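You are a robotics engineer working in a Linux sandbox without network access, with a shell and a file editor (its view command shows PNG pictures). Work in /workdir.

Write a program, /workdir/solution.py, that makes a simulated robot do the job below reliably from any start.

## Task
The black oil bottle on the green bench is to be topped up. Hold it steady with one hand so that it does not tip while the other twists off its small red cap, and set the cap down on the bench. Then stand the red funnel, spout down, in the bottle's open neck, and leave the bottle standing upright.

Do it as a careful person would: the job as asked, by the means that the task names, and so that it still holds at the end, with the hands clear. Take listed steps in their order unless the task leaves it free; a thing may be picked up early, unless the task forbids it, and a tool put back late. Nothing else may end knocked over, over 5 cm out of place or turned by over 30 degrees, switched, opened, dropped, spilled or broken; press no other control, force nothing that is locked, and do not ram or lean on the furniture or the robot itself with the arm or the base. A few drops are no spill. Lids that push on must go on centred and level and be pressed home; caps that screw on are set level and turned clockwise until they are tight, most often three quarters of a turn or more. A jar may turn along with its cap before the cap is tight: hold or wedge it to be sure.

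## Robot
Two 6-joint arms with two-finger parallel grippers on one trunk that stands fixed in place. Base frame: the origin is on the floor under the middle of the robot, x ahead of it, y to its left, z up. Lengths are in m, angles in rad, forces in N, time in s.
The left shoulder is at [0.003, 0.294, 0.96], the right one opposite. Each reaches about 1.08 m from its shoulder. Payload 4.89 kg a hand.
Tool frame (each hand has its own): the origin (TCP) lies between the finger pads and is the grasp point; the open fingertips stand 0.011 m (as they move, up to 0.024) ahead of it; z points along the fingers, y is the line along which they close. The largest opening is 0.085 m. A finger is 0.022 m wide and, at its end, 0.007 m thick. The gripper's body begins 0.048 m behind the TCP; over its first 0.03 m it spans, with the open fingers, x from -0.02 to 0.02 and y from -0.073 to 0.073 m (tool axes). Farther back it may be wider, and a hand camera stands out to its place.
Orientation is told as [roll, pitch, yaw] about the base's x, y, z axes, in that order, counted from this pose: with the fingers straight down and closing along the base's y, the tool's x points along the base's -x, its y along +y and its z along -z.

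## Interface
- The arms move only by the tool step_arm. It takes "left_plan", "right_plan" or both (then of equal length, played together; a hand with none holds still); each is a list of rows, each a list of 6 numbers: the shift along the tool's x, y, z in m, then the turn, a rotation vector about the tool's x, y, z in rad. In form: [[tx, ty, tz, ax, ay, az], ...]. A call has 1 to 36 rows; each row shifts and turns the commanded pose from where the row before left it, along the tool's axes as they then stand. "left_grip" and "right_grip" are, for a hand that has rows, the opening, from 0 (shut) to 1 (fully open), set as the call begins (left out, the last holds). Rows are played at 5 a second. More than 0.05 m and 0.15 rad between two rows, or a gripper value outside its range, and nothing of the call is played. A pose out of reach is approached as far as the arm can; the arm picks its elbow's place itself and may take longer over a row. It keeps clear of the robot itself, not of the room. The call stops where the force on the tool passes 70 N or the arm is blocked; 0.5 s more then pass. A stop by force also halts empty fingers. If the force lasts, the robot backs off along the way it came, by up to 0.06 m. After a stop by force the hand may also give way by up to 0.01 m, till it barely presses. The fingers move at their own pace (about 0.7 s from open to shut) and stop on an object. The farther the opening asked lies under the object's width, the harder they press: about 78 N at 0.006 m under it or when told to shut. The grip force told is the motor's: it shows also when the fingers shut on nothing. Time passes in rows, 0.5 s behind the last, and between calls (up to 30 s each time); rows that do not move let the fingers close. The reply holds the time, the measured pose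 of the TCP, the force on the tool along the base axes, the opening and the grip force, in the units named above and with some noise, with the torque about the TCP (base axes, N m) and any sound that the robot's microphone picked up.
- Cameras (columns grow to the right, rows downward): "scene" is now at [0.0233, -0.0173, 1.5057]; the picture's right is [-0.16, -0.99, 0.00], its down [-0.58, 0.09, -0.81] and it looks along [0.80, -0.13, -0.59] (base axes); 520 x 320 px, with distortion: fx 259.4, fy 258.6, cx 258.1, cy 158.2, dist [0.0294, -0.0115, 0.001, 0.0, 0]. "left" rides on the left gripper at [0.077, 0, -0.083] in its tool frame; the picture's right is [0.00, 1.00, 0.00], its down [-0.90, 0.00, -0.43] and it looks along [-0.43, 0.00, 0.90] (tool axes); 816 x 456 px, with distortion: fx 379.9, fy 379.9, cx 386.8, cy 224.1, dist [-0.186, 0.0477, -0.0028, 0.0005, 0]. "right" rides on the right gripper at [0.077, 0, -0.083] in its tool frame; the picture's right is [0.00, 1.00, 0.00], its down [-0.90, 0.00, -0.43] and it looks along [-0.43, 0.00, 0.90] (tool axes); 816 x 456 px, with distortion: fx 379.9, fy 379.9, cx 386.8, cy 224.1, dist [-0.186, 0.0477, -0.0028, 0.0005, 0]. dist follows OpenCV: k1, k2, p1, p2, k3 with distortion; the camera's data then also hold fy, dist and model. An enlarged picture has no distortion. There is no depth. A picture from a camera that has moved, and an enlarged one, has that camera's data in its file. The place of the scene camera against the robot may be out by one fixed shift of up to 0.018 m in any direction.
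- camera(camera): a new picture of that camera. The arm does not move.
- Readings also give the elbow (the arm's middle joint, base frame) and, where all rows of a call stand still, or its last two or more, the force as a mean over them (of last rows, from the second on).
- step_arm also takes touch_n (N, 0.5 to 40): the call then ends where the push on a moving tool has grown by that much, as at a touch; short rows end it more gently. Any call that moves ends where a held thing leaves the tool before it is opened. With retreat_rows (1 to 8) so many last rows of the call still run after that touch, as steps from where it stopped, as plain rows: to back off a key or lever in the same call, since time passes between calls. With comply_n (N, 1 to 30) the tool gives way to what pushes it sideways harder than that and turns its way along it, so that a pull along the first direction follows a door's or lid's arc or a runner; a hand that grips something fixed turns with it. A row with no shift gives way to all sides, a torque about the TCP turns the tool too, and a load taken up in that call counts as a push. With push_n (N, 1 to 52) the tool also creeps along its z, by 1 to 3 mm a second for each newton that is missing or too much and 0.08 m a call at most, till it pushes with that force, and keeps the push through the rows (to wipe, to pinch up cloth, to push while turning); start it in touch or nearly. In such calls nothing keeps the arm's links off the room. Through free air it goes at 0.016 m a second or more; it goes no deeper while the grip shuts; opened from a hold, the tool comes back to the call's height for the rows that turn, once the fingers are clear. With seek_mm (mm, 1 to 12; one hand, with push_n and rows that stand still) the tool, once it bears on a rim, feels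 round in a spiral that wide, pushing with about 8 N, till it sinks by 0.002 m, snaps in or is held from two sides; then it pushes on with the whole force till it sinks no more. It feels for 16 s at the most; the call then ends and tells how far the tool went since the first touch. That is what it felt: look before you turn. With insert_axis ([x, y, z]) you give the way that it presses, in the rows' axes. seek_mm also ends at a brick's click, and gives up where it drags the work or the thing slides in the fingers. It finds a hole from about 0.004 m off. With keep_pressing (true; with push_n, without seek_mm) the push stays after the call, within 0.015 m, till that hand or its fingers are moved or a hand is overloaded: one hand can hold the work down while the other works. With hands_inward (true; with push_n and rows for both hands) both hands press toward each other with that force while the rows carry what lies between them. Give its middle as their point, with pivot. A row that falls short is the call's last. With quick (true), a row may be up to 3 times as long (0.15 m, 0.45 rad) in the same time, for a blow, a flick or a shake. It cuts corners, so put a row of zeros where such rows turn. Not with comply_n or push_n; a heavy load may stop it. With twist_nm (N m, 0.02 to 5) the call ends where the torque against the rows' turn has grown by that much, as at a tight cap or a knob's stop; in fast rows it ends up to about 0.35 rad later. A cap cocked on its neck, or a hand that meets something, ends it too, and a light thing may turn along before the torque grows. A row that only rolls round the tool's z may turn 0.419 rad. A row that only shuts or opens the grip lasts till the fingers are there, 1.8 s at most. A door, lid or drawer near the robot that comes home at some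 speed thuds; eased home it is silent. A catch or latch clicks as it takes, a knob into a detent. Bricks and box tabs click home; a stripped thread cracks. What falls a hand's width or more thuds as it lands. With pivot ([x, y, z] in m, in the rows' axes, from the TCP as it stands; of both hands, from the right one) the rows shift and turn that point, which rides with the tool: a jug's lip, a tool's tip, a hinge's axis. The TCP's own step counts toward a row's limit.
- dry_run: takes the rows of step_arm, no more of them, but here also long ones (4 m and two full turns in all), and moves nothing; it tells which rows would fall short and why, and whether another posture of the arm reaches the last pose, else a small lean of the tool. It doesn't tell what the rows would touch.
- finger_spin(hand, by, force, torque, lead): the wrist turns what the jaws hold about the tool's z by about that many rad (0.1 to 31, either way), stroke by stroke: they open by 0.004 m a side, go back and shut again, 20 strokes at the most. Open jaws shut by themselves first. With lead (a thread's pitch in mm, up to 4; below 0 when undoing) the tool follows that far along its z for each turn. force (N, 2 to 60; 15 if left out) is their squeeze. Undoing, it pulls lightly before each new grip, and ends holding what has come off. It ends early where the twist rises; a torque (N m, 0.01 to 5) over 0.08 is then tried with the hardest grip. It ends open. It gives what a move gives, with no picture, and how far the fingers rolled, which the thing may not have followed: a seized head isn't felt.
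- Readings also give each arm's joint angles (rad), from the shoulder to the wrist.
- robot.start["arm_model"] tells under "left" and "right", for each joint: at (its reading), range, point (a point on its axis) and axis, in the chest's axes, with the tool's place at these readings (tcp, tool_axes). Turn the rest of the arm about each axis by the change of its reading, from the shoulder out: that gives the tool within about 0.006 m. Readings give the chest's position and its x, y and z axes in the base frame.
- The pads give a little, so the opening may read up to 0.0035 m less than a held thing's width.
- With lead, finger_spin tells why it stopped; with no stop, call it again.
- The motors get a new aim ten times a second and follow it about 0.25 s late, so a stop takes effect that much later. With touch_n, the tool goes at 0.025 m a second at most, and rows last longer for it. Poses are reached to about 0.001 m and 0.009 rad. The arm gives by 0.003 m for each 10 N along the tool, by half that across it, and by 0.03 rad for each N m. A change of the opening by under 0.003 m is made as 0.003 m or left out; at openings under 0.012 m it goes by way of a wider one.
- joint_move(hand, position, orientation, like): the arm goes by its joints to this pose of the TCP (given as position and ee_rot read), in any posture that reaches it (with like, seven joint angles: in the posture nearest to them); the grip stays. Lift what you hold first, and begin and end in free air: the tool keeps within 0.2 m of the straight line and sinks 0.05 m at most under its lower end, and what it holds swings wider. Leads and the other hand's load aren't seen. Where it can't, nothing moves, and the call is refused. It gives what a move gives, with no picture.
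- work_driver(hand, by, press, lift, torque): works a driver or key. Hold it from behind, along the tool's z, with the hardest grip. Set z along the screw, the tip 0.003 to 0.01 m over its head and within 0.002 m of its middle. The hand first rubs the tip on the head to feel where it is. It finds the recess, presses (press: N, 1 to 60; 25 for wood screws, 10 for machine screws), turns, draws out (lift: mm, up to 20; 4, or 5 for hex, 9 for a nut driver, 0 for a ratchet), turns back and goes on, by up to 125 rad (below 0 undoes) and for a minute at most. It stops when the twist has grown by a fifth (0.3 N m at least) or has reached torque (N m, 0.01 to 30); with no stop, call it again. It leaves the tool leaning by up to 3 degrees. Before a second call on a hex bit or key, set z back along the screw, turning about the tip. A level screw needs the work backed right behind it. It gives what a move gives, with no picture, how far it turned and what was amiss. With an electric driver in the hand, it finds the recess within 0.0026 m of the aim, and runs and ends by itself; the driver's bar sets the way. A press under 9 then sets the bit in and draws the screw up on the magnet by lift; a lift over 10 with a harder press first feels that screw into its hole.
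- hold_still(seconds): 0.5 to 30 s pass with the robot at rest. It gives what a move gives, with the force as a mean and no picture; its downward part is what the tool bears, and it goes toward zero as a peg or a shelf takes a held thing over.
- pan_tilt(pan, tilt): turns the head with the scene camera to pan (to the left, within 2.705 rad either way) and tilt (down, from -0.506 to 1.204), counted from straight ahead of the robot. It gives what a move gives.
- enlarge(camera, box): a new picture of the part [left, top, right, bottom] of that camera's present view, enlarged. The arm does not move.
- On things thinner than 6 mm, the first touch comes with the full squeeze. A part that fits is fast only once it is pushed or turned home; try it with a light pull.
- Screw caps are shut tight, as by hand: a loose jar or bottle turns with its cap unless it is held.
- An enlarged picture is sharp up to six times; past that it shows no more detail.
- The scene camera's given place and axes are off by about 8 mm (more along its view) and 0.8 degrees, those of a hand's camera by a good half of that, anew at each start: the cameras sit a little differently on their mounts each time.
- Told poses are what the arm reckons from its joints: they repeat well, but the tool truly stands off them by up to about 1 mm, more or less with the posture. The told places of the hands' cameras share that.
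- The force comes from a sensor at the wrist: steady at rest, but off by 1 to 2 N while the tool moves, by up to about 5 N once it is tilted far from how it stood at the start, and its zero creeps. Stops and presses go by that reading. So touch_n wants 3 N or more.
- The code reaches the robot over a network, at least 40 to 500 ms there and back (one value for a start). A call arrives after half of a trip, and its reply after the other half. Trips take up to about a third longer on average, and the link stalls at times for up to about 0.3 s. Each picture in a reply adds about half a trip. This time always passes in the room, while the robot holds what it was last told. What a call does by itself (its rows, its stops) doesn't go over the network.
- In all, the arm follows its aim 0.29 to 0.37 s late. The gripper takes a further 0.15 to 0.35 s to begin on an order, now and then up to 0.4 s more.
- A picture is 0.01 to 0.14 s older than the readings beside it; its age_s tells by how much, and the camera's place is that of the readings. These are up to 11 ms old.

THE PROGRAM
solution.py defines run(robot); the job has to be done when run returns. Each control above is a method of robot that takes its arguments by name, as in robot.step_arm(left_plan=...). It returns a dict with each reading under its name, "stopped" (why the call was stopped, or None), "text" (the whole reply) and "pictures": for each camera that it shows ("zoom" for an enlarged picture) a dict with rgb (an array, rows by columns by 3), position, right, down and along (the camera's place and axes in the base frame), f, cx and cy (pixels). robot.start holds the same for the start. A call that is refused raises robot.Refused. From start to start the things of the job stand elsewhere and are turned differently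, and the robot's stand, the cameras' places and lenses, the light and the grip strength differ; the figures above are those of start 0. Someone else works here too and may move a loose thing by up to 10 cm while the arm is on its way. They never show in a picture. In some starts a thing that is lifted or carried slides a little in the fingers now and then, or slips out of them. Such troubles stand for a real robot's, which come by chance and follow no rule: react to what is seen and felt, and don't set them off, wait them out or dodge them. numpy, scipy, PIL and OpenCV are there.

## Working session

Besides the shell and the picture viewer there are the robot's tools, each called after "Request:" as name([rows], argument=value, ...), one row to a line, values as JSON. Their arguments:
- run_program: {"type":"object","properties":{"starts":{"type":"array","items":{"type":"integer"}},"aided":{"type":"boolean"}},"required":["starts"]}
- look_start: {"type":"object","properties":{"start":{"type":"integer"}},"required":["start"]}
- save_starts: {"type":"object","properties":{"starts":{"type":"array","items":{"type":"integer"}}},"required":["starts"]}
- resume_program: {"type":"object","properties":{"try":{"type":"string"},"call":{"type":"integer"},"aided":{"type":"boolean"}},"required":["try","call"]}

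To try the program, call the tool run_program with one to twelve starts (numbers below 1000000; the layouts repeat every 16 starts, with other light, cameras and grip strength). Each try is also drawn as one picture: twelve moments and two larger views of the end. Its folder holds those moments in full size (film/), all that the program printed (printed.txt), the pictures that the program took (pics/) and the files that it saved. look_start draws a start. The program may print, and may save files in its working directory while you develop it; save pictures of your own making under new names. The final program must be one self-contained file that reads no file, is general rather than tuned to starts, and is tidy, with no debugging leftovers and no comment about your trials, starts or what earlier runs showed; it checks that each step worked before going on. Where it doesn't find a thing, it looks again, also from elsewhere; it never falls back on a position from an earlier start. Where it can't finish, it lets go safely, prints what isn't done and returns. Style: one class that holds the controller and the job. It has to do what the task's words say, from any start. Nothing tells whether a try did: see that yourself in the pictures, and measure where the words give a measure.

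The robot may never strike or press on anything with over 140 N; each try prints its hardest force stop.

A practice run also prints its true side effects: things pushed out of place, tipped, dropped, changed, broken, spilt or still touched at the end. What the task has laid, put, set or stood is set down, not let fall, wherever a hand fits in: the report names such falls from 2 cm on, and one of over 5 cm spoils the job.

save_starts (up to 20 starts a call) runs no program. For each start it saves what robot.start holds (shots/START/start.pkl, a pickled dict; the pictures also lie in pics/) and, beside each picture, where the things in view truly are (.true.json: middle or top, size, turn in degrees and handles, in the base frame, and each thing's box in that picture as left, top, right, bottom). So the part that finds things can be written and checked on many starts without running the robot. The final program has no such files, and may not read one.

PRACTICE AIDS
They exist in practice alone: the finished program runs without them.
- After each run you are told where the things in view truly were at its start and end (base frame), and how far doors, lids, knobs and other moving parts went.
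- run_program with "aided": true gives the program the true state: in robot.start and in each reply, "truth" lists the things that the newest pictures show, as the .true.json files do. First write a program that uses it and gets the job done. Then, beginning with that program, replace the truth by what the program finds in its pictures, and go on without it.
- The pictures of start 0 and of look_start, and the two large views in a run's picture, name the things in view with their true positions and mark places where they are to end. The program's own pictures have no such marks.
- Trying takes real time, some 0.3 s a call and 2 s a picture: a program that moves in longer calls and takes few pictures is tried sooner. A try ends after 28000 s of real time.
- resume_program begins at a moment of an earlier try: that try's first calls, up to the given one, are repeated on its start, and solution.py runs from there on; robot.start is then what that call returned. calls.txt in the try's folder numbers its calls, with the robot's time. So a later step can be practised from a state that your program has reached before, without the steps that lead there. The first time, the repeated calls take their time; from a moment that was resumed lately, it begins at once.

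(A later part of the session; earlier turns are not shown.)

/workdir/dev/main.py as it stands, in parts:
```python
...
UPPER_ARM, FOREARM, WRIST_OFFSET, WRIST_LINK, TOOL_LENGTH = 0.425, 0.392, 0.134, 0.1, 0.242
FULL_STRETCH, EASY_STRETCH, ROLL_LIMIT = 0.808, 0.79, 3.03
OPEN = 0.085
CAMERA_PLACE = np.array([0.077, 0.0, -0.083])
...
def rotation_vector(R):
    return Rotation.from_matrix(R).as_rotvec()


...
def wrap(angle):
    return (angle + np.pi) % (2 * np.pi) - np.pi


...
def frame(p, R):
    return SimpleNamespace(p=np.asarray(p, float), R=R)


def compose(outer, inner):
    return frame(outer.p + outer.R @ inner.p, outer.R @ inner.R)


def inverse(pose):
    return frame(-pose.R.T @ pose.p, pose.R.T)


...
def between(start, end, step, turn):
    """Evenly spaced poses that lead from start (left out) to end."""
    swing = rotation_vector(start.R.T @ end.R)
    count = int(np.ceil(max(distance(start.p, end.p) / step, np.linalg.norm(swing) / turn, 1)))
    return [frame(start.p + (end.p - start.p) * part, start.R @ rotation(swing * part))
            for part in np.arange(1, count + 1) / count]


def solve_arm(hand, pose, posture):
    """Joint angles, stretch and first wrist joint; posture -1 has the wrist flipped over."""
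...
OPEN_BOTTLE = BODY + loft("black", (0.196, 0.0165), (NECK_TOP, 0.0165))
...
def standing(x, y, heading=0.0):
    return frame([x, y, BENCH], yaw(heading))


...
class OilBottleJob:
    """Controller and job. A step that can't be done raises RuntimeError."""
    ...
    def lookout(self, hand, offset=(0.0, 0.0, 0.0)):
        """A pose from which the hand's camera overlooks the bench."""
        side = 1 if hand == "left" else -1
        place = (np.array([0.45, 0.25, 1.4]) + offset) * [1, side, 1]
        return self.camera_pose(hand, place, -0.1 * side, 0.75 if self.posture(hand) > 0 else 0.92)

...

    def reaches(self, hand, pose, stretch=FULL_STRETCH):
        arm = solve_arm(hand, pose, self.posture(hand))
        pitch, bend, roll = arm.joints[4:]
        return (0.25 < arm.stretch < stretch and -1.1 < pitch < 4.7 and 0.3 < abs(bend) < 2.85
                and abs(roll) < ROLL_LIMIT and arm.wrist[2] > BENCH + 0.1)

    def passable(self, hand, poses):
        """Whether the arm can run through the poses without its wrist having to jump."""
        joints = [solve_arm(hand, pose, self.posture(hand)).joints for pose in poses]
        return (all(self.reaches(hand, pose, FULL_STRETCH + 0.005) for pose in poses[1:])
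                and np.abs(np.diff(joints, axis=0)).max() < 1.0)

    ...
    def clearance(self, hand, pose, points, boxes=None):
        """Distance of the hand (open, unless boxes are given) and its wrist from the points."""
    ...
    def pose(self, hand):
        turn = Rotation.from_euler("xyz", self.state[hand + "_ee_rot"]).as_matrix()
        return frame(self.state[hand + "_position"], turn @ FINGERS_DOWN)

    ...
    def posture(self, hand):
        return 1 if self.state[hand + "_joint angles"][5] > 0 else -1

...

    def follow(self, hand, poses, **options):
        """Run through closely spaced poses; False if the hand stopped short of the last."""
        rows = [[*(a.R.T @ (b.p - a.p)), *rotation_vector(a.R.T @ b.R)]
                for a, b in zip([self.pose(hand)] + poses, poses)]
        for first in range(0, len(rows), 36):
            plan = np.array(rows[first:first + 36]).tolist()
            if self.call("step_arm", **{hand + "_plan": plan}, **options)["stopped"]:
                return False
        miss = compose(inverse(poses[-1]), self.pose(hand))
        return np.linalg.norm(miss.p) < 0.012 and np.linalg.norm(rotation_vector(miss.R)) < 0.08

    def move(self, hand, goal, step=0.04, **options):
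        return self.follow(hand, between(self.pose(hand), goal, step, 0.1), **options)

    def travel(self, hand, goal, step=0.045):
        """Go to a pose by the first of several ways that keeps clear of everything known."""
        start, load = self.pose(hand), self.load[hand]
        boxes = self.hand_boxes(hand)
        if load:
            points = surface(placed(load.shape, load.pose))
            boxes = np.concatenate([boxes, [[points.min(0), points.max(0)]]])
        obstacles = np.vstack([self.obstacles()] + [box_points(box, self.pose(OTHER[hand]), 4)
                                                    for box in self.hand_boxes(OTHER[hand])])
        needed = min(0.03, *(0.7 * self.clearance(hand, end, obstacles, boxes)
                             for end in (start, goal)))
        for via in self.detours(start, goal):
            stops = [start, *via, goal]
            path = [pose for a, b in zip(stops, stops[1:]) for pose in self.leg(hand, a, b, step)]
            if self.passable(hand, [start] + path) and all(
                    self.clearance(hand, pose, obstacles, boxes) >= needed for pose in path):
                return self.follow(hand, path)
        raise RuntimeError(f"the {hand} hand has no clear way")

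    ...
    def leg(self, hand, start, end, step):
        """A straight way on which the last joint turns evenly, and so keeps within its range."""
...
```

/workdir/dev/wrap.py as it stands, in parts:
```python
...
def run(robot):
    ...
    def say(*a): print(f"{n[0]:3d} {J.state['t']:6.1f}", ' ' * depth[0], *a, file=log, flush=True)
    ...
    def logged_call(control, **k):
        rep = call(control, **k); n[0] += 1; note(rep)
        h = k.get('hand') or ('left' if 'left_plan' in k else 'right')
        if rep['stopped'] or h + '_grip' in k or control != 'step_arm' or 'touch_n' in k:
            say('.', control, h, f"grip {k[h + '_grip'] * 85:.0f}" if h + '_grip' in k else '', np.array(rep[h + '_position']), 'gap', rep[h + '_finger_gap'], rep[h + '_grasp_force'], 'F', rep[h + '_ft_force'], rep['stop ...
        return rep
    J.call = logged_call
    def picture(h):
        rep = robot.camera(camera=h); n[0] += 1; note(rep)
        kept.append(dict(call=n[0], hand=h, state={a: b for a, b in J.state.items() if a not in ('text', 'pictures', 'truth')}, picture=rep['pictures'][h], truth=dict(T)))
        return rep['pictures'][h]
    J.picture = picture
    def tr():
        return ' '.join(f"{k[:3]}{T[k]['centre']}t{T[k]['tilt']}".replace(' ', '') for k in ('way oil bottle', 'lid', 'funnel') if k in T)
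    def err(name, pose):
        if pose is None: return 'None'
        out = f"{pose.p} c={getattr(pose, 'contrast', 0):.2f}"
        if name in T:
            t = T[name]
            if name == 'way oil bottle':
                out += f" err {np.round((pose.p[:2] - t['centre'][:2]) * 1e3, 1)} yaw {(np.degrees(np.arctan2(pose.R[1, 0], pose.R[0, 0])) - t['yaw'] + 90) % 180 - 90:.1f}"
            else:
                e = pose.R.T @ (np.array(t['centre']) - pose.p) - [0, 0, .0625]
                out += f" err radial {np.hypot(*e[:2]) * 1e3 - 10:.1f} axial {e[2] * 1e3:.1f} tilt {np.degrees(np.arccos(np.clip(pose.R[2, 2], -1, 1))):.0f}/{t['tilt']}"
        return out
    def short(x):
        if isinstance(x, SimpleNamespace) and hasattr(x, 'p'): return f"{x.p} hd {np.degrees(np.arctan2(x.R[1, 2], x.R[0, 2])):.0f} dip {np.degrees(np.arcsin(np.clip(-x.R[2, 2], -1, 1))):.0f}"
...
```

View /workdir/runs/017_start0/film.png

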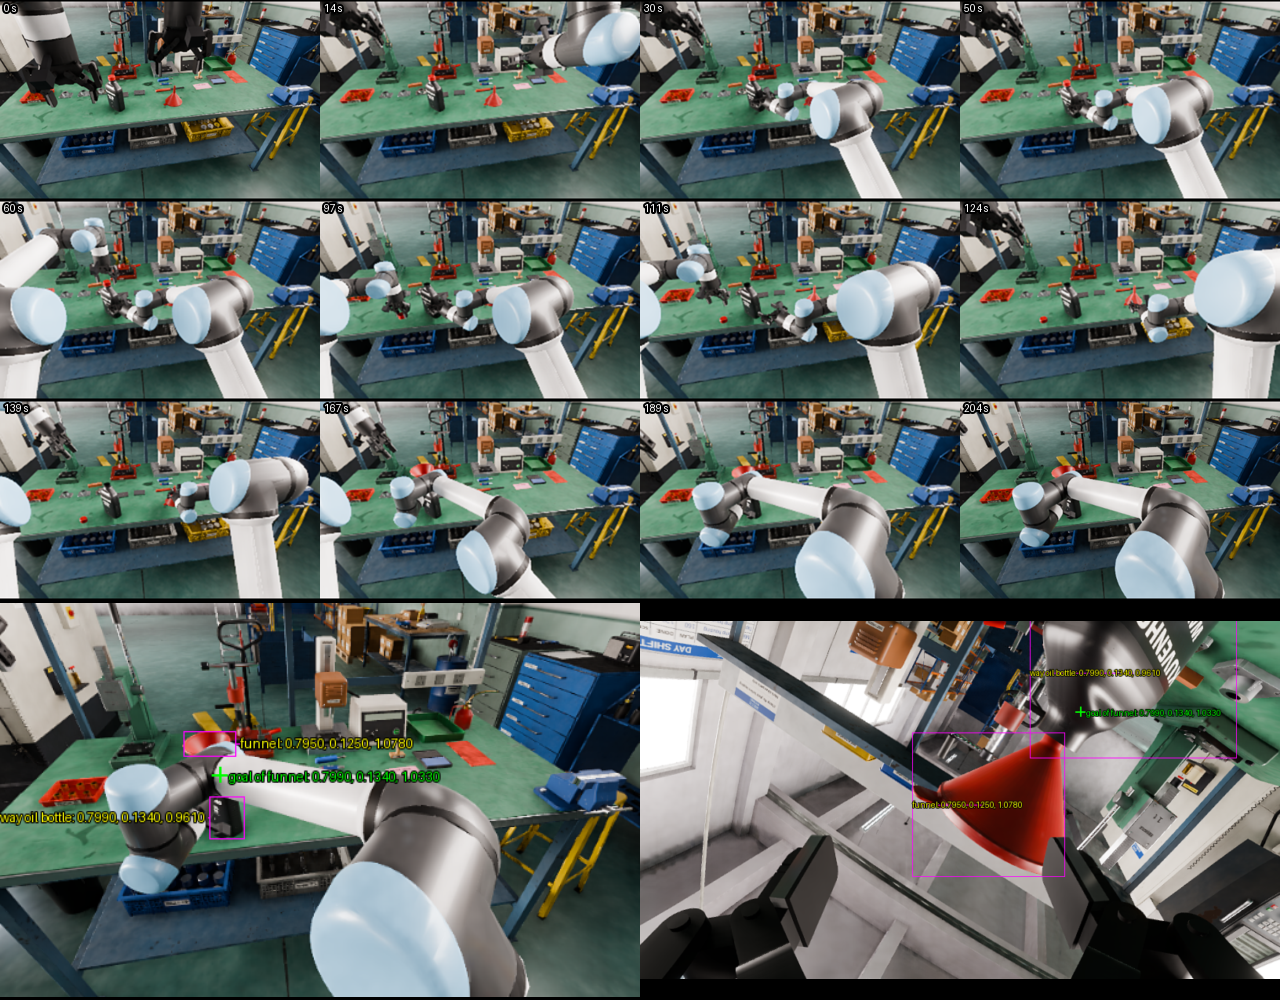

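```bash
cd /workdir && tail -22 runs/017_start0/calls.txt | cut -c1-330; grep -n "plan_insertion" -n dev/t8.py | head; cat dev/t8.py
```

```text
72 169.0 s step_arm
73 170.7 s step_arm
74 172.5 s step_arm
75 174.4 s step_arm
76 176.8 s step_arm
77 180.6 s step_arm
78 183.2 s step_arm
79 184.5 s step_arm
80 185.1 s camera
81 185.9 s camera
82 188.8 s step_arm
83 190.2 s step_arm
84 190.9 s camera
85 191.7 s camera
86 194.8 s step_arm
87 196.2 s step_arm
88 196.7 s camera
89 197.4 s camera
90 200.7 s step_arm
91 202.1 s step_arm
92 202.7 s camera
93 203.4 s camera
17:        ins=J.plan_insertion(J.bottle,inverse(J.spout_grip(0)))
# offline check of the planners
import sys,pickle,time; sys.path.insert(0,'dev')
from main import *
np.set_printoptions(precision=2,suppress=True,linewidth=170)
S=pickle.load(open('dev/scenes.pkl','rb'))
class Fake: start={'left_joint angles':[1]*7,'right_joint angles':[-1]*7}
def hd(R,k=0): return round(np.degrees(np.arctan2(R[1,k],R[0,k])))
for s in sorted(S)[:16]+[53,55]:
    J=OilBottleJob(Fake()); J.bottle,J.funnel,J.room=S[s]; t=time.time(); msg=f'{s%16:2d} {J.bottle.p[:2]} {hd(J.bottle.R)}'
    try:
        for k in range(3):
            g,sh=J.plan_bottle(); P=compose(J.bottle,g.pose)
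            msg+=f' | {g.hand} hd {hd(P.R,2)} dip {np.degrees(np.arcsin(-P.R[2,2])):.0f} w {g.width}'
            if sh is not None:
                old=J.bottle; J.bottle=J.bottle_path(sh)[-1]; msg+=f' -> {J.bottle.p[:2]} turn {np.degrees(sh[2]):.0f}'
            if g.steadies: break
        ins=J.plan_insertion(J.bottle,inverse(J.spout_grip(0)))
        msg+=f' | ins hd {hd(ins.R,2)} q7 {solve_arm("right",ins,-1).joints[6]:.2f} tilt {np.degrees(np.arccos(-(ins.R@inverse(J.spout_grip(0)).R)[2,2]*.999999)):.0f} room {J.clearance("right",ins,BOTTLE_POINTS@J.bottle.R.T+J.bottle.p,HAND_BOXES):.3f}'
        g=J.plan_funnel_grip(); msg+=f' | fun hd {hd(compose(J.funnel,g.pose).R,2)}'
    except RuntimeError as e: msg+=' FAIL '+str(e)
    print(msg,round(time.time()-t,1))
```

```bash
cd /workdir && cat dev/main.py > solution.py && cat >> solution.py <<'E'


def run(robot):
    J = OilBottleJob(robot)
    J.bottle = standing(0.8, 0.134, np.radians(42)); J.bottle_shape = OPEN_BOTTLE
    call = J.call
    def c(control, **k):
        r = call(control, **k); print(len(k.get('right_plan', [])), r['text'][:900], '\n'); return r
    J.call = c
    print(J.state['right_joint angles'], J.state['right_position'])
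    try: J.travel('right', J.lookout('right'))
    except Exception as e: print(repr(e))
E
```

```text
(no output)
```

Request:
resume_program(try="runs/017_start0", call=77)

```text
start 0: the program ran to its end; ended at 185 s after 2 calls; force stops 0; side effects: none; picture: runs/018_start0/film.png
truly, at the start (base frame, m): way oil bottle middle [0.859, 0.113, 0.961], turned -140.0 degrees; funnel middle [0.856, -0.252, 0.912], turned 109.0 degrees
truly, at the end (base frame, m): way oil bottle middle [0.799, 0.134, 0.961], turned -138.0 degrees; funnel middle [0.795, 0.125, 1.078], turned -115.0 degrees; lid middle [0.76, 0.295, 0.861], turned 41.0 degrees
[0.829, 0.859, 0.0, 0.899, 0.372, -2.588, 2.981] [0.6873, 0.1584, 1.0897]
36 t: 183.2
left_position: [0.5511, 0.2395, 1.3506]
left_ee_rot: [-0.002, -0.377, -0.098]
left_ft_force: [0.9, -0.2, 0.0]
left_torque: [0.03, 0.11, 0.02]
left_finger_gap: 0.0853
left_grasp_force: 0.0
left_joint angles: [0.091, -0.087, 0.0, 1.25, 1.541, 1.567, -0.005]
left_elbow: [0.0231, 0.416, 1.3831]
right_position: [0.663, 0.1076, 1.115]
right_ee_rot: [-1.621, -1.082, 1.328]
right_ft_force: [0.1, -1.8, 0.0]
right_torque: [0.1, -0.09, 0.18]
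right_finger_gap: 0.0853
right_grasp_force: 0.1
right_joint angles: [0.822, 0.77, 0.0, 0.942, 0.197, -2.681, 2.606]
right_elbow: [0.2559, -0.198, 1.2649]
right hand out of reach, approached as far as the arm can: row 7 (row 7: the arm would meet the robot's body; short by 0.005 m and 0.052 rad)
right joints allow a turn about the tool's z of: [0.349, 0.0]
chest position: [-0.0001, 0.0001, 0.9602]
chest axes: [[1.0, 0.0, 0.0], [0.0, 1.0, 0.0], [0.0, 0.0 

3 t: 184.5
left_position: [0.5511, 0.2396, 1.3506]
left_ee_rot: [-0.002, -0.377, -0.098]
left_ft_force: [0.9, -0.3, 0.0]
left_torque: [0.04, 0.11, 0.02]
left_finger_gap: 0.0853
left_grasp_force: 0.1
left_joint angles: [0.091, -0.087, 0.0, 1.25, 1.541, 1.567, -0.005]
left_elbow: [0.0231, 0.416, 1.3831]
right_position: [0.663, 0.1078, 1.1149]
right_ee_rot: [-1.623, -1.084, 1.328]
right_ft_force: [0.1, -1.5, 0.0]
right_torque: [0.1, -0.07, 0.13]
right_finger_gap: 0.0853
right_grasp_force: 0.1
right_joint angles: [0.822, 0.771, 0.0, 0.942, 0.197, -2.681, 2.606]
right_elbow: [0.2559, -0.198, 1.2649]
right hand out of reach, approached as far as the arm can: row 1 (row 1: the arm would meet the robot's body; short by 0.019 m and 0.087 rad)
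right joints allow a turn about the tool's z of: [0.349, 0.0]
chest position: [-0.0001, 0.0001, 0.9602]
chest axes: [[1.0, 0.0, 0.0], [0.0, 1.0, 0.0], [0.0, 0
```

```bash
cd /workdir && cat dev/main.py > solution.py && cat >> solution.py <<'E'


def run(robot):
    J = OilBottleJob(robot)
    J.bottle = standing(0.8, 0.134, np.radians(42)); J.bottle_shape = OPEN_BOTTLE
    def rows(poses): return [[*(a.R.T @ (b.p - a.p)), *rotation_vector(a.R.T @ b.R)] for a, b in zip([J.pose('right')] + poses, poses)]
    p = J.leg('right', J.pose('right'), J.lookout('right'), 0.045)
    r = robot.dry_run(right_plan=np.array(rows(p[::2])).tolist()); print({k: v for k, v in r.items()}, '\n')
    r = robot.dry_run(right_plan=[[0, 0, -0.01, 0, 0, 0]]); print({k: v for k, v in r.items()}, '\n')
    # into the other hand
    L = J.pose('left')
    p = between(J.pose('right'), frame(L.p, J.pose('right').R), 0.05, 0.1)
    r = robot.dry_run(right_plan=np.array(rows(p)).tolist()); print({k: v for k, v in r.items()}, '\n')
E
```

```text
(no output)
```

Request:
resume_program(try="runs/017_start0", call=77)

```text
start 0: the program ran to its end; ended at 182 s after 3 calls; force stops 0; side effects: none; picture: runs/019_start0/film.png
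truly, at the start (base frame, m): way oil bottle middle [0.859, 0.113, 0.961], turned -140.0 degrees; funnel middle [0.856, -0.252, 0.912], turned 109.0 degrees
truly, at the end (base frame, m): way oil bottle middle [0.799, 0.134, 0.961], turned -138.0 degrees; funnel middle [0.795, 0.125, 1.078], turned -115.0 degrees; drilled adapter plate middle [0.991, 0.08, 0.855], turned -87.0 degrees; milled pump housing middle [1.05, 0.23, 0.865], turned -87.0 degrees; burred adapter plate middle [1.001, -0.04, 0.855], turned -94.0 degrees
{'stopped': None, 'text': "right hand would fall short: row 4, 5, 6, 7, 8, 9, 10, 11, 12, 13, 14, 15, 16, 17, 18, 19, 20 (row 4: the arm would meet the robot's body; short by 0.004 m and 0.035 rad; another posture of the arm reaches the last pose)", 'right hand would fall short': "row 4, 5, 6, 7, 8, 9, 10, 11, 12, 13, 14, 15, 16, 17, 18, 19, 20 (row 4: the arm would meet the robot's body; short by 0.004 m and 0.035 rad; another posture of the arm reaches the last pose)", 'pictures': {}} 

{'stopped': None, 'text': 'every row is in reach', 'every row is in reach': '', 'pictures': {}} 

{'stopped': None, 'text': 'right hand would fall short: row 6, 7 (row 6: the arm would meet the other arm; short by 0.03 m and 0.0 rad; another posture of the arm reaches the last pose)', 'right hand would fall short': 'row 6, 7 (row 6: the arm would meet the other arm; short by 0.03 m and 0.0 rad; another posture of the arm reaches the last pose)', 'pictures': {}}
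```

```bash
cd /workdir && python3 - <<'E'
s=open('dev/main.py').read()
a=s.index('    def follow(self'); b=s.index('    def move(self')
s=s[:a]+'''    def rows(self, hand, poses):
        steps = [compose(inverse(a), b) for a, b in zip([self.pose(hand)] + poses, poses)]
        return {hand + "_plan": [np.r_[step.p, rotation_vector(step.R)].tolist() for step in steps]}

    def follow(self, hand, poses, **options):
        """Run through closely spaced poses; False if the hand stopped short of the last."""
        for first in range(0, len(poses), 35):
            part = poses[first:first + 35]
            part = between(self.pose(hand), part[0], 0.0495, 0.145) + part[1:]
            stopped = self.call("step_arm", **self.rows(hand, part), **options)["stopped"]
            miss = compose(inverse(part[-1]), self.pose(hand))
            if (stopped or np.linalg.norm(miss.p) > 0.012
                    or np.linalg.norm(rotation_vector(miss.R)) > 0.08):
                return False
        return True

    def clear_of_robot(self, hand, poses):
        spaced = poses[::-(len(poses) // 36 + 1)][::-1]
        return "fall short" not in self.robot.dry_run(**self.rows(hand, spaced))["text"]

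'''+s[b:]
s=s.replace('''            if self.passable(hand, [start] + path) and all(
                    self.clearance(hand, pose, obstacles, boxes) >= needed for pose in path):
                return''','''            if (self.passable(hand, [start] + path)
                    and all(self.clearance(hand, pose, obstacles, boxes) >= needed for pose in path)
                    and self.clear_of_robot(hand, path)):
                return''')
s=s.replace('''    def reaches(self, hand, pose, stretch=FULL_STRETCH):
        arm = solve_arm(hand, pose, self.posture(hand))
        pitch, bend, roll = arm.joints[4:]
        return (0.25 < arm.stretch < stretch and -1.1 < pitch < 4.7 and 0.3 < abs(bend) < 2.85
''','''    def reaches(self, hand, pose, stretch=FULL_STRETCH, fold=EASY_FOLD):
        arm = solve_arm(hand, pose, self.posture(hand))
        pitch, bend, roll = arm.joints[4:]
        return (0.25 < arm.stretch < stretch and -1.1 < pitch < 4.7 and 0.3 < abs(bend) < fold
''')
s=s.replace('self.reaches(hand, pose, FULL_STRETCH + 0.005) for pose in poses[1:]','self.reaches(hand, pose, FULL_STRETCH + 0.005, FULL_FOLD) for pose in poses[1:]')
s=s.replace('''FULL_STRETCH, EASY_STRETCH, ROLL_LIMIT = 0.808, 0.79, 3.03
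''','''FULL_STRETCH, EASY_STRETCH = 0.808, 0.79
FULL_FOLD, EASY_FOLD, ROLL_LIMIT = 2.55, 2.28, 3.03
''')
open('dev/main.py','w').write(s)
w=open('dev/wrap.py').read()
w=w.replace('''    J.picture = picture
''','''    J.picture = picture
    cor = J.clear_of_robot
    def clear_of_robot(h, p):
        r = cor(h, p); n[0] += 1
        if not r: say('dry run refuses', h)
        return r
    J.clear_of_robot = clear_of_robot
''').replace("if rep['stopped'] or h","if 'out of reach' in rep['text']: say('!', rep['text'][rep['text'].index('out of reach'):][:160].replace(chr(10), ' '))\n        if rep['stopped'] or h")
open('dev/wrap.py','w').write(w)
E
sed -i 's/| ins hd {hd(ins.R,2)} q7/| ins hd {hd(ins.R,2)} q6 {solve_arm("right",ins,-1).joints[5]:.2f} q7/' dev/t8.py; python3 dev/t8.py
```

```text
 0 [0.87 0.11] 39 | right hd 39 dip -0 w 0.056 -> [0.81 0.15] turn 0 | ins hd 80 q6 -0.44 q7 -2.93 tilt 0 room 0.017 | fun hd 0 0.1
 1 [0.76 0.17] 27 | right hd 27 dip -0 w 0.056 | ins hd 80 q6 -0.48 q7 -2.95 tilt 0 room 0.022 | fun hd 7 0.1
 2 [0.84 0.13] -4 | left hd -4 dip 40 w 0.056 -> [0.8  0.13] turn 13 | right hd 9 dip -0 w 0.056 | ins hd 69 q6 -0.65 q7 -3.01 tilt 0 room 0.027 | fun hd 0 0.2
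 3 [0.95 0.07] 40 | left hd -80 dip 29 w 0.039 -> [0.81 0.19] turn 25 | right hd 65 dip -0 w 0.056 | ins hd 6 q6 -2.15 q7 3.02 tilt 3 room 0.026 | fun hd 15 0.5
 4 [0.8  0.34] -86 | left hd -86 dip 40 w 0.056 -> [0.78 0.28] turn -25 | right hd 69 dip -0 w 0.056 | ins hd 69 q6 -0.84 q7 -2.99 tilt 3 room 0.017 | fun hd 15 0.4
 6 [0.77 0.23] 15 | right hd 15 dip -0 w 0.056 | ins hd 74 q6 -0.67 q7 -3.02 tilt 0 room 0.026 | fun hd 7 0.1
 8 [0.82 0.  ] 63 | right hd 63 dip -0 w 0.056 -> [0.82 0.22] turn 0 | ins hd 11 q6 -2.05 q7 3.03 tilt 3 room 0.022 | fun hd 0 0.4
 9 [0.84 0.12] 41 | right hd 41 dip -0 w 0.056 -> [0.82 0.22] turn 13 | ins hd 11 q6 -2.05 q7 3.03 tilt 3 room 0.018 | fun hd 0 0.6
10 [0.79 0.07] 109 | left hd -71 dip 40 w 0.056 -> [0.79 0.11] turn -38 | right hd 71 dip -0 w 0.056 | ins hd 6 q6 -2.09 q7 3.02 tilt 3 room 0.030 | fun hd 15 0.2
11 [0.81 0.08] 5 | right hd 5 dip -0 w 0.056 -> [0.79 0.12] turn 0 | ins hd 69 q6 -0.64 q7 -3.01 tilt 0 room 0.030 | fun hd 0 0.2
12 [0.87 0.07] 168 | left hd -12 dip 40 w 0.056 -> [0.79 0.11] turn 25 | right hd 13 dip -0 w 0.056 | ins hd 74 q6 -0.50 q7 -2.96 tilt 0 room 0.028 | fun hd 15 0.2
13 [0.83 0.05] 63 | right hd 63 dip -0 w 0.056 -> [0.79 0.11] turn 0 | ins hd 6 q6 -2.09 q7 3.02 tilt 3 room 0.024 | fun hd 7 0.2
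14 [0.79 0.32] 83 | left hd -97 dip 40 w 0.056 -> [0.81 0.24] turn -13 | right hd 70 dip -0 w 0.056 | ins hd 69 q6 -0.78 q7 -2.98 tilt 3 room 0.017 | fun hd 15 0.2
15 [0.76 0.3 ] 57 | right hd 57 dip -0 w 0.056 | ins hd 63 q6 -1.00 q7 -3.02 tilt 3 room 0.015 | fun hd 0 0.1
 0 [0.86 0.11] 37 | right hd 37 dip -0 w 0.056 -> [0.8  0.15] turn 0 | ins hd 80 q6 -0.44 q7 -2.93 tilt 0 room 0.018 | fun hd 0 0.1
 1 [0.77 0.17] 27 | right hd 27 dip -0 w 0.056 | ins hd 80 q6 -0.48 q7 -2.95 tilt 0 room 0.022 | fun hd 7 0.1
 5 [0.85 0.3 ] -43 | left hd -43 dip 40 w 0.056 -> [0.81 0.26] turn 63 | right hd 20 dip -0 w 0.056 | ins hd 63 q6 -0.92 q7 -3.01 tilt 3 room 0.018 | fun hd 15 0.4
 7 [0.88 0.37] 20 | left hd 20 dip 40 w 0.056 -> [0.8  0.27] turn 13 | right hd 33 dip -0 w 0.056 | ins hd 63 q6 -0.94 q7 -3.01 tilt 3 room 0.014 | fun hd 7 0.6
```

```bash
cd /workdir && cat dev/main.py dev/wrap.py > solution.py; python3 -c "import solution"
```

```text
(no output)
```

Request:
run_program(starts=[0,1,2,3,4,5,6,7], aided=true)

```text
start 0: the program ran to its end; ended at 189 s after 91 calls; force stops 0; side effects: none; picture: runs/020_start0/film.png
truly, at the start (base frame, m): way oil bottle middle [0.859, 0.113, 0.961], turned -140.0 degrees; funnel middle [0.856, -0.252, 0.912], turned 109.0 degrees
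truly, at the end (base frame, m): way oil bottle middle [0.799, 0.135, 0.961], turned -137.0 degrees; funnel middle [0.808, 0.131, 1.077], turned -24.0 degrees; drilled adapter plate middle [0.991, 0.08, 0.855], turned -87.0 degrees; burred adapter plate middle [1.001, -0.04, 0.855], turned -94.0 degrees; lid middle [0.759, 0.297, 0.861], turned 43.0 degrees; milled pump housing middle [1.05, 0.23, 0.865], turned -87.0 degrees; flat file middle [1.004, -0.27, 0.86], turned -86.0 degrees
Not done: stand the funnel in the neck (the right hand has no clear way).

start 1: the program ran to its end; ended at 193 s after 119 calls; force stops 0; side effects: none; picture: runs/020_start1/film.png
truly, at the start (base frame, m): way oil bottle middle [0.769, 0.174, 0.961], turned -153.0 degrees; funnel middle [0.84, -0.201, 0.912], turned -94.0 degrees; lid middle [0.769, 0.174, 1.065], turned -153.0 degrees
truly, at the end (base frame, m): way oil bottle middle [0.768, 0.174, 0.961], turned -153.0 degrees; funnel middle [0.758, 0.174, 1.078], turned -175.0 degrees; lid middle [0.769, 0.335, 0.861], turned 28.0 degrees; milled pump housing middle [1.05, 0.23, 0.865], turned -87.0 degrees
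Not done: stand the funnel in the neck (the right hand has no clear way).

start 2: the program ran to its end; ended at 394 s after 219 calls; force stops 0; side effects: none; picture: runs/020_start2/film.png
truly, at the start (base frame, m): way oil bottle middle [0.835, 0.134, 0.961], turned 179.0 degrees; funnel middle [0.769, -0.233, 0.912], turned 58.0 degrees
truly, at the end (base frame, m): way oil bottle middle [0.795, 0.134, 0.961], turned -170.0 degrees; funnel middle [0.748, -0.165, 0.912], turned 57.0 degrees; flat file middle [0.954, -0.27, 0.86], turned -86.0 degrees; plug gauge middle [1.04, -0.255, 0.858], turned -95.0 degrees; burred adapter plate middle [1.086, -0.04, 0.855], turned -94.0 degrees; hand countersink middle [1.108, -0.266, 0.862], turned -82.0 degrees; lid middle [0.796, 0.294, 0.861], turned 8.0 degrees; drilled adapter plate middle [1.076, 0.08, 0.855], turned -87.0 degrees; job card middle [0.97, -0.53, 0.851], turned -87.0 degrees
truly, parts that move: marker power switch turns from 0 (shut) to 90 (open) degrees: 0 at the start, 0 to 0 on the way, 0 at the end
Not done: stand the funnel in the neck (the funnel does not stand in the neck).

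start 3: the program ran to its end; ended at 351 s after 233 calls; force stops 0; side effects: none; picture: runs/020_start3/film.png
truly, at the start (base frame, m): way oil bottle middle [0.95, 0.07, 0.961], turned -135.0 degrees; funnel middle [0.842, -0.092, 0.912], turned 171.0 degrees
truly, at the end (base frame, m): way oil bottle middle [0.833, 0.229, 0.961], turned -124.0 degrees; funnel middle [0.821, -0.087, 0.912], turned 172.0 degrees; flat file middle [1.054, -0.27, 0.86], turned -86.0 degrees; burred adapter plate middle [1.1, -0.072, 0.855], turned -94.0 degrees; drilled adapter plate middle [1.09, 0.048, 0.855], turned -87.0 degrees; plug gauge middle [1.14, -0.255, 0.858], turned -95.0 degrees; lid middle [0.814, 0.409, 0.861], turned 60.0 degrees; hand countersink middle [1.208, -0.266, 0.862], turned -82.0 degrees; milled pump housing middle [1.1, 0.23, 0.865], turned -87.0 degrees
truly, parts that move: tapping fixture clamp arm turns from 0 (shut) to 85 (open) degrees: 85 at the start, 85 to 85 on the way, 85 at the end; tapping fixture toggle clamp turns from 0 (shut) to 85 (open) degrees: 85 at the start, 85 to 85 on the way, 85 at the end; tapping slide slides from 0 (shut) to 63 (open) mm: 0 at the start, 0 to 0 on the way, 0 at the end
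Not done: stand the funnel in the neck (the funnel does not stand in the neck).

start 4: the program ran to its end; ended at 224 s after 139 calls; force stops 0; side effects: none; picture: runs/020_start4/film.png
truly, at the start (base frame, m): way oil bottle middle [0.808, 0.342, 0.961], turned -85.0 degrees; funnel middle [0.739, -0.12, 0.912], turned -122.0 degrees
truly, at the end (base frame, m): way oil bottle middle [0.729, 0.322, 0.961], turned -98.0 degrees; funnel middle [0.722, 0.328, 1.076], turned 142.0 degrees
truly, parts that move: press ram slides from 0 (shut) to 70 (open) mm: -0 at the start, -0 to -0 on the way, -0 at the end
Done: the cap is on the bench and the funnel stands in the upright bottle.

start 5: the program ran to its end; ended at 199 s after 128 calls; force stops 0; side effects: none; picture: runs/020_start5/film.png
truly, at the start (base frame, m): way oil bottle middle [0.857, 0.298, 0.961], turned 127.0 degrees; funnel middle [0.792, -0.041, 0.912], turned 98.0 degrees
truly, at the end (base frame, m): way oil bottle middle [0.818, 0.256, 0.961], turned -174.0 degrees; funnel middle [0.827, 0.255, 1.077], turned -8.0 degrees
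truly, parts that move: tapping slide slides from 0 (shut) to 63 (open) mm: 0 at the start, 0 to 0 on the way, 0 at the end
Not done: stand the funnel in the neck (the funnel's spout is out of reach).

start 6: the program ran to its end; ended at 151 s after 97 calls; force stops 0; side effects: none; picture: runs/020_start6/film.png
truly, at the start (base frame, m): way oil bottle middle [0.771, 0.233, 0.961], turned 15.0 degrees; funnel middle [0.831, -0.177, 0.912], turned -128.0 degrees; lid middle [0.771, 0.233, 1.065], turned 15.0 degrees
truly, at the end (base frame, m): way oil bottle middle [0.771, 0.233, 0.961], turned 15.0 degrees; funnel middle [0.763, 0.228, 1.077], turned -151.0 degrees
Done: the cap is on the bench and the funnel stands in the upright bottle.

start 7: the program ran to its end; ended at 249 s after 151 calls; force stops 0; side effects: none; picture: runs/020_start7/film.png
truly, at the start (base frame, m): way oil bottle middle [0.879, 0.368, 0.961], turned 21.0 degrees; funnel middle [0.824, -0.22, 0.912], turned 157.0 degrees
truly, at the end (base frame, m): way oil bottle middle [0.777, 0.295, 0.961], turned 41.0 degrees; funnel middle [0.892, -0.109, 0.875], turned 168.0 degrees
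truly, parts that move: tapping fixture toggle clamp turns from 0 (shut) to 85 (open) degrees: 85 at the start, 85 to 85 on the way, 85 at the end; marker head slides from 0 (shut) to 95 (open) mm: 0 at the start, 0 to 0 on the way, 0 at the end
Not done: stand the funnel in the neck (the funnel is not to be seen).
```

```bash
cd /workdir; for s in 0 1; do echo "== $s"; sed -n '/seat_funnel$/,$p' runs/020_start$s/log.txt | grep -v "grip [2-7][0-9] " | cut -c1-210; done
```

```text
== 0
 48  114.4  seat_funnel
 48  114.4   survey
 50  118.2    travel -> True left [0.552 0.24  1.351] hd -6 dip 68 q [ 0.1  -0.08  0.    1.25  1.54  1.58 -0.  ]
 52  122.3    travel -> True right [ 0.488 -0.246  1.294] hd 6 dip 27 q [ 0.08 -0.24  0.    1.5  -0.79 -1.55 -0.01]
 54  122.3    find_bottle -> [0.801 0.139 0.85 ] c=0.66 err [2.1 4.5] yaw 0.3
 54  122.3    find_funnel -> [ 0.859 -0.255  0.85 ] c=0.87 err radial -6.0 axial -0.5 tilt 0/0
 54  122.3   spout_in_neck -> (0.398, 0.098)
 54  122.3   pick_funnel
 54  122.3    plan_funnel_grip -> right [-0.008  0.     0.09 ] hd 0 dip 6
 54  122.3    close_in right [-0.008  0.     0.09 ] hd 0 dip 6 .. [ 0.859 -0.255  0.85 ] hd 0 dip -90
 56  129.3     travel -> True right [ 0.722 -0.255  0.953] hd 0 dip 6 q [ 0.07  0.39  0.    1.96  0.68 -1.65  0.  ]
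 57  129.3     track_funnel -> [ 0.861 -0.26   0.85 ] c=0.87 err radial -0.9 axial -0.5 tilt 0/0
 59  131.9     track_funnel -> [ 0.86 -0.26  0.85] c=0.85 err radial -0.8 axial -0.5 tilt 0/0
 61  134.4     track_funnel -> [ 0.862 -0.261  0.85 ] c=0.85 err radial 0.6 axial -0.5 tilt 0/0
 62  136.6    close_in -> True
 64  141.2    . step_arm right grip 0 [ 0.854 -0.261  0.94 ] gap 0.0181 77.8 F [-0.2, -2.3, -0.3]  way[0.799,0.135,0.961]t0 lid[0.759,0.297,0.861]t0 fun[0.856,-0.252,0.913]t0
 64  141.2   pick_funnel -> True
 64  141.2   insert_funnel
 66  144.2    travel -> True left [0.679 0.161 1.237] hd -10 dip 63 q [0.2  0.16 0.   1.34 1.97 1.58 0.03]
 70  157.5    travel -> True right [0.786 0.053 1.121] hd 80 dip -6 q [ 0.15  0.77  0.    0.97  0.47 -0.34 -2.87]
 72  157.5     track_bottle -> [0.799 0.138 0.85 ] c=0.65 err [-0.   3.2] yaw -1.3
 72  157.5    track_funnel_in_hand -> True tip [36.279 -0.     2.927] [0.788 0.063 1.211] c=0.00 err radial 2.0 axial 1.6 tilt 178/179
 74  161.6    travel -> True right [0.798 0.131 1.129] hd 80 dip -7 q [ 0.25  0.89  0.    0.76  0.39 -0.44 -2.87]
 76  161.6     track_bottle -> [0.799 0.138 0.85 ] c=0.63 err [-0.3  3.2] yaw -2.1
 76  161.6    track_funnel_in_hand -> True tip [35.785 -0.     3.191] [0.798 0.135 1.219] c=0.00 err radial 1.5 axial 1.7 tilt 179/179
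 78  167.6     . step_arm right  [0.797 0.132 1.089] gap 0.0181 78.1 F [1.7, -4.7, 0.7]  way[0.799,0.135,0.961]t0 lid[0.759,0.297,0.861]t0 fun[0.808,0.132,1.115]t179
 80  167.6     track_bottle -> [0.8   0.139 0.85 ] c=0.64 err [1.4 3.8] yaw -1.5
 80  167.6    track_funnel_in_hand -> True tip [35.707  0.     4.378] [0.799 0.139 1.179] c=0.00 err radial 1.9 axial 1.4 tilt 180/179
 80  167.6    spout_in_neck -> (0.002, 0.019)
 88  183.6    . step_arm right grip 85 [0.797 0.132 1.089] gap 0.0853 0.0 F [1.9, -4.6, 1.1]  way[0.799,0.135,0.961]t0 lid[0.759,0.297,0.861]t0 fun[0.808,0.131,1.077]t173
 88  183.6   insert_funnel -> True
 89  186.0   survey
 91  188.6    travel -> True left [0.552 0.24  1.351] hd -6 dip 68 q [ 0.09 -0.09  0.    1.25  1.54  1.56 -0.01]
 91  188.6     travel RAISED RuntimeError('the right hand has no clear way') right [ 0.488 -0.246  1.294] hd 6 dip 27
 91  188.6    survey RAISED RuntimeError('the right hand has no clear way')
 91  188.6   seat_funnel RAISED RuntimeError('the right hand has no clear way')
 91  188.6  let_go
 91  188.6  END way[0.799,0.135,0.961]t0 lid[0.759,0.297,0.861]t0 fun[0.808,0.131,1.077]t173
== 1
 42   83.2  seat_funnel
 42   83.2   survey
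 44   86.2    travel -> True left [0.552 0.24  1.351] hd -6 dip 68 q [ 0.09 -0.09  0.    1.25  1.54  1.57 -0.01]
 46   89.6    travel -> True right [ 0.488 -0.246  1.294] hd 6 dip 27 q [ 0.08 -0.24  0.    1.5  -0.79 -1.56 -0.01]
 48   89.6    find_bottle -> [0.771 0.176 0.85 ] c=0.69 err [2.8 1.9] yaw 1.3
 48   89.6    find_funnel -> [ 0.842 -0.191  0.85 ] c=0.93 err radial 0.5 axial -0.5 tilt 0/0
 48   89.6   spout_in_neck -> (0.373, 0.098)
 48   89.6   pick_funnel
 48   89.6    plan_funnel_grip -> right [-0.008 -0.001  0.09 ] hd 7 dip 6
 48   89.6    close_in right [-0.008 -0.001  0.09 ] hd 7 dip 6 .. [ 0.842 -0.191  0.85 ] hd 0 dip -90
 50   94.6     travel -> True right [ 0.705 -0.209  0.953] hd 7 dip 6 q [ 0.11  0.38  0.    1.98  0.69 -1.55  0.  ]
 51   94.6     track_funnel -> [ 0.842 -0.191  0.85 ] c=0.93 err radial -0.1 axial -0.5 tilt 0/0
 53   96.3     track_funnel -> [ 0.841 -0.191  0.85 ] c=0.93 err radial -0.1 axial -0.5 tilt 0/0
 55   98.0     track_funnel -> [ 0.842 -0.191  0.85 ] c=0.94 err radial 0.3 axial -0.5 tilt 0/0
 56   99.3    close_in -> True
 58  102.5    . step_arm right grip 0 [ 0.834 -0.192  0.94 ] gap 0.0175 60.3 F [-4.4, 1.9, 4.9]  way[0.768,0.174,0.961]t0 lid[0.769,0.335,0.861]t0 fun[0.84,-0.201,0.913]t0
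 58  102.5   pick_funnel -> True
 58  102.5   insert_funnel
 60  104.3    travel -> True left [0.648 0.197 1.237] hd -10 dip 63 q [ 0.14  0.05  0.    1.46  1.98  1.56 -0.02]
 64  117.9    travel -> True right [0.756 0.09  1.121] hd 80 dip -6 q [ 0.2   0.74  0.    1.03  0.45 -0.38 -2.91]
 66  117.9     track_bottle -> [0.769 0.174 0.85 ] c=0.69 err [1.3 0.4] yaw -5.6
 66  117.9    track_funnel_in_hand -> True tip [28.529  0.    -5.583] [0.757 0.101 1.217] c=0.00 err radial 0.0 axial -0.5 tilt 173/174
 68  120.2    travel -> True right [0.769 0.174 1.131] hd 86 dip -12 q [ 0.3   0.89  0.    0.84  0.7  -0.43 -2.64]
 70  120.2     track_bottle -> [0.768 0.175 0.85 ] c=0.70 err [0.5 0.6] yaw -4.3
 70  120.2    track_funnel_in_hand -> True tip [22.82  -0.    -9.747] [0.769 0.174 1.23 ] c=0.00 err radial -0.1 axial -0.0 tilt 178/178
 70  120.2   insert_funnel -> False
 70  120.2   put_down right
 70  120.2    plan_put_down -> [ 0.794 -0.052  0.94 ] hd 8 dip 6
 73  130.9    travel -> True right [ 0.794 -0.052  0.97 ] hd 8 dip 6 q [ 0.37  0.65  0.    1.47  0.46 -1.8   0.02]
 74  132.1     . step_arm right  [ 0.795 -0.053  0.967] gap 0.016 60.5 F [-3.9, 1.8, 6.5] stopped in row 3 (right hand): the force on the tool changed by as much as was asked; the commanded pose now lies on the
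 74  132.1    follow -> SHORT right by [ 1.  -0.4 47.8] rot 0.01
 76  135.6    . step_arm right grip 85 [ 0.795 -0.053  0.967] gap 0.085 0.0 F [-3.8, 2.0, 5.2]  way[0.768,0.174,0.961]t0 lid[0.769,0.335,0.861]t0 fun[0.785,-0.064,0.912]t0
 76  135.6   put_down -> True
 76  135.6   survey
 78  137.3    travel -> True left [0.552 0.24  1.351] hd -6 dip 68 q [ 0.09 -0.09  0.    1.25  1.54  1.56 -0.01]
 80  140.5    travel -> True right [ 0.488 -0.246  1.294] hd 6 dip 27 q [ 0.07 -0.24  0.    1.5  -0.79 -1.54 -0.01]
 82  140.5    find_bottle -> [0.771 0.176 0.85 ] c=0.70 err [2.7 1.6] yaw 0.8
 82  140.5    find_funnel -> [ 0.787 -0.053  0.85 ] c=0.92 err radial 0.8 axial -0.5 tilt 0/0
 82  140.5   spout_in_neck -> (0.229, 0.098)
 82  140.5   pick_funnel
 82  140.5    plan_funnel_grip -> right [-0.008 -0.002  0.09 ] hd 15 dip 6
 82  140.5    close_in right [-0.008 -0.002  0.09 ] hd 15 dip 6 .. [ 0.787 -0.053  0.85 ] hd 0 dip -90
 84  145.6     travel -> True right [ 0.654 -0.089  0.953] hd 15 dip 6 q [ 0.34  0.39  0.    1.96  0.68 -1.65  0.01]
 85  145.6     track_funnel -> [ 0.786 -0.055  0.85 ] c=0.96 err radial -0.5 axial -0.5 tilt 0/0
 87  147.2     track_funnel -> [ 0.785 -0.054  0.85 ] c=0.95 err radial -0.5 axial -0.5 tilt 0/0
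 89  148.9     track_funnel -> [ 0.787 -0.054  0.85 ] c=0.98 err radial -0.0 axial -0.5 tilt 0/0
 90  150.2    close_in -> True
 92  153.4    . step_arm right grip 0 [ 0.779 -0.056  0.94 ] gap 0.0179 60.5 F [-4.0, 1.6, 5.1]  way[0.768,0.174,0.961]t0 lid[0.769,0.335,0.861]t0 fun[0.785,-0.064,0.913]t0
 92  153.4   pick_funnel -> True
 92  153.4   insert_funnel
 94  155.2    travel -> True left [0.648 0.197 1.237] hd -10 dip 63 q [ 0.14  0.06  0.    1.46  1.99  1.57 -0.02]
 98  170.4    travel -> True right [0.756 0.089 1.121] hd 80 dip -6 q [ 0.2   0.74  0.    1.03  0.45 -0.39 -2.91]
100  170.4     track_bottle -> [0.768 0.175 0.85 ] c=0.71 err [0.2 0.7] yaw -4.8
100  170.4    track_funnel_in_hand -> True tip [36.817  0.     3.581] [0.758 0.097 1.21 ] c=0.00 err radial 0.3 axial -1.7 tilt 180/180
102  172.6    travel -> True right [0.767 0.168 1.129] hd 80 dip -6 q [ 0.3   0.88  0.    0.77  0.29 -0.49 -2.94]
104  172.6     track_bottle -> [0.769 0.175 0.85 ] c=0.69 err [0.6 0.7] yaw -5.2
104  172.6    track_funnel_in_hand -> True tip [35.816  0.     2.924] [0.768 0.174 1.219] c=0.00 err radial -0.4 axial -0.5 tilt 180/180
106  176.7     . step_arm right  [0.767 0.168 1.089] gap 0.0175 61.1 F [-3.3, 1.9, 6.8]  way[0.768,0.174,0.961]t0 lid[0.769,0.335,0.861]t0 fun[0.759,0.173,1.117]t180
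108  176.7     track_bottle -> [0.77  0.174 0.85 ] c=0.70 err [ 1.9 -0.3] yaw -6.3
108  176.7    track_funnel_in_hand -> True tip [35.993  0.     3.618] [0.768 0.175 1.179] c=0.00 err radial -0.5 axial -0.6 tilt 180/180
108  176.7    spout_in_neck -> (0.002, 0.019)
116  189.2    . step_arm right grip 85 [0.767 0.168 1.089] gap 0.0846 0.0 F [-3.5, 1.7, 7.0]  way[0.768,0.174,0.961]t0 lid[0.769,0.335,0.861]t0 fun[0.758,0.174,1.078]t171
116  189.2   insert_funnel -> True
117  191.2   survey
119  193.0    travel -> True left [0.552 0.24  1.351] hd -6 dip 68 q [ 0.09 -0.08  0.    1.25  1.54  1.57 -0.01]
119  193.0     travel RAISED RuntimeError('the right hand has no clear way') right [ 0.488 -0.246  1.294] hd 6 dip 27
119  193.0    survey RAISED RuntimeError('the right hand has no clear way')
119  193.0   seat_funnel RAISED RuntimeError('the right hand has no clear way')
119  193.0  let_go
119  193.0  END way[0.768,0.174,0.961]t0 lid[0.769,0.335,0.861]t0 fun[0.758,0.174,1.078]t171
```

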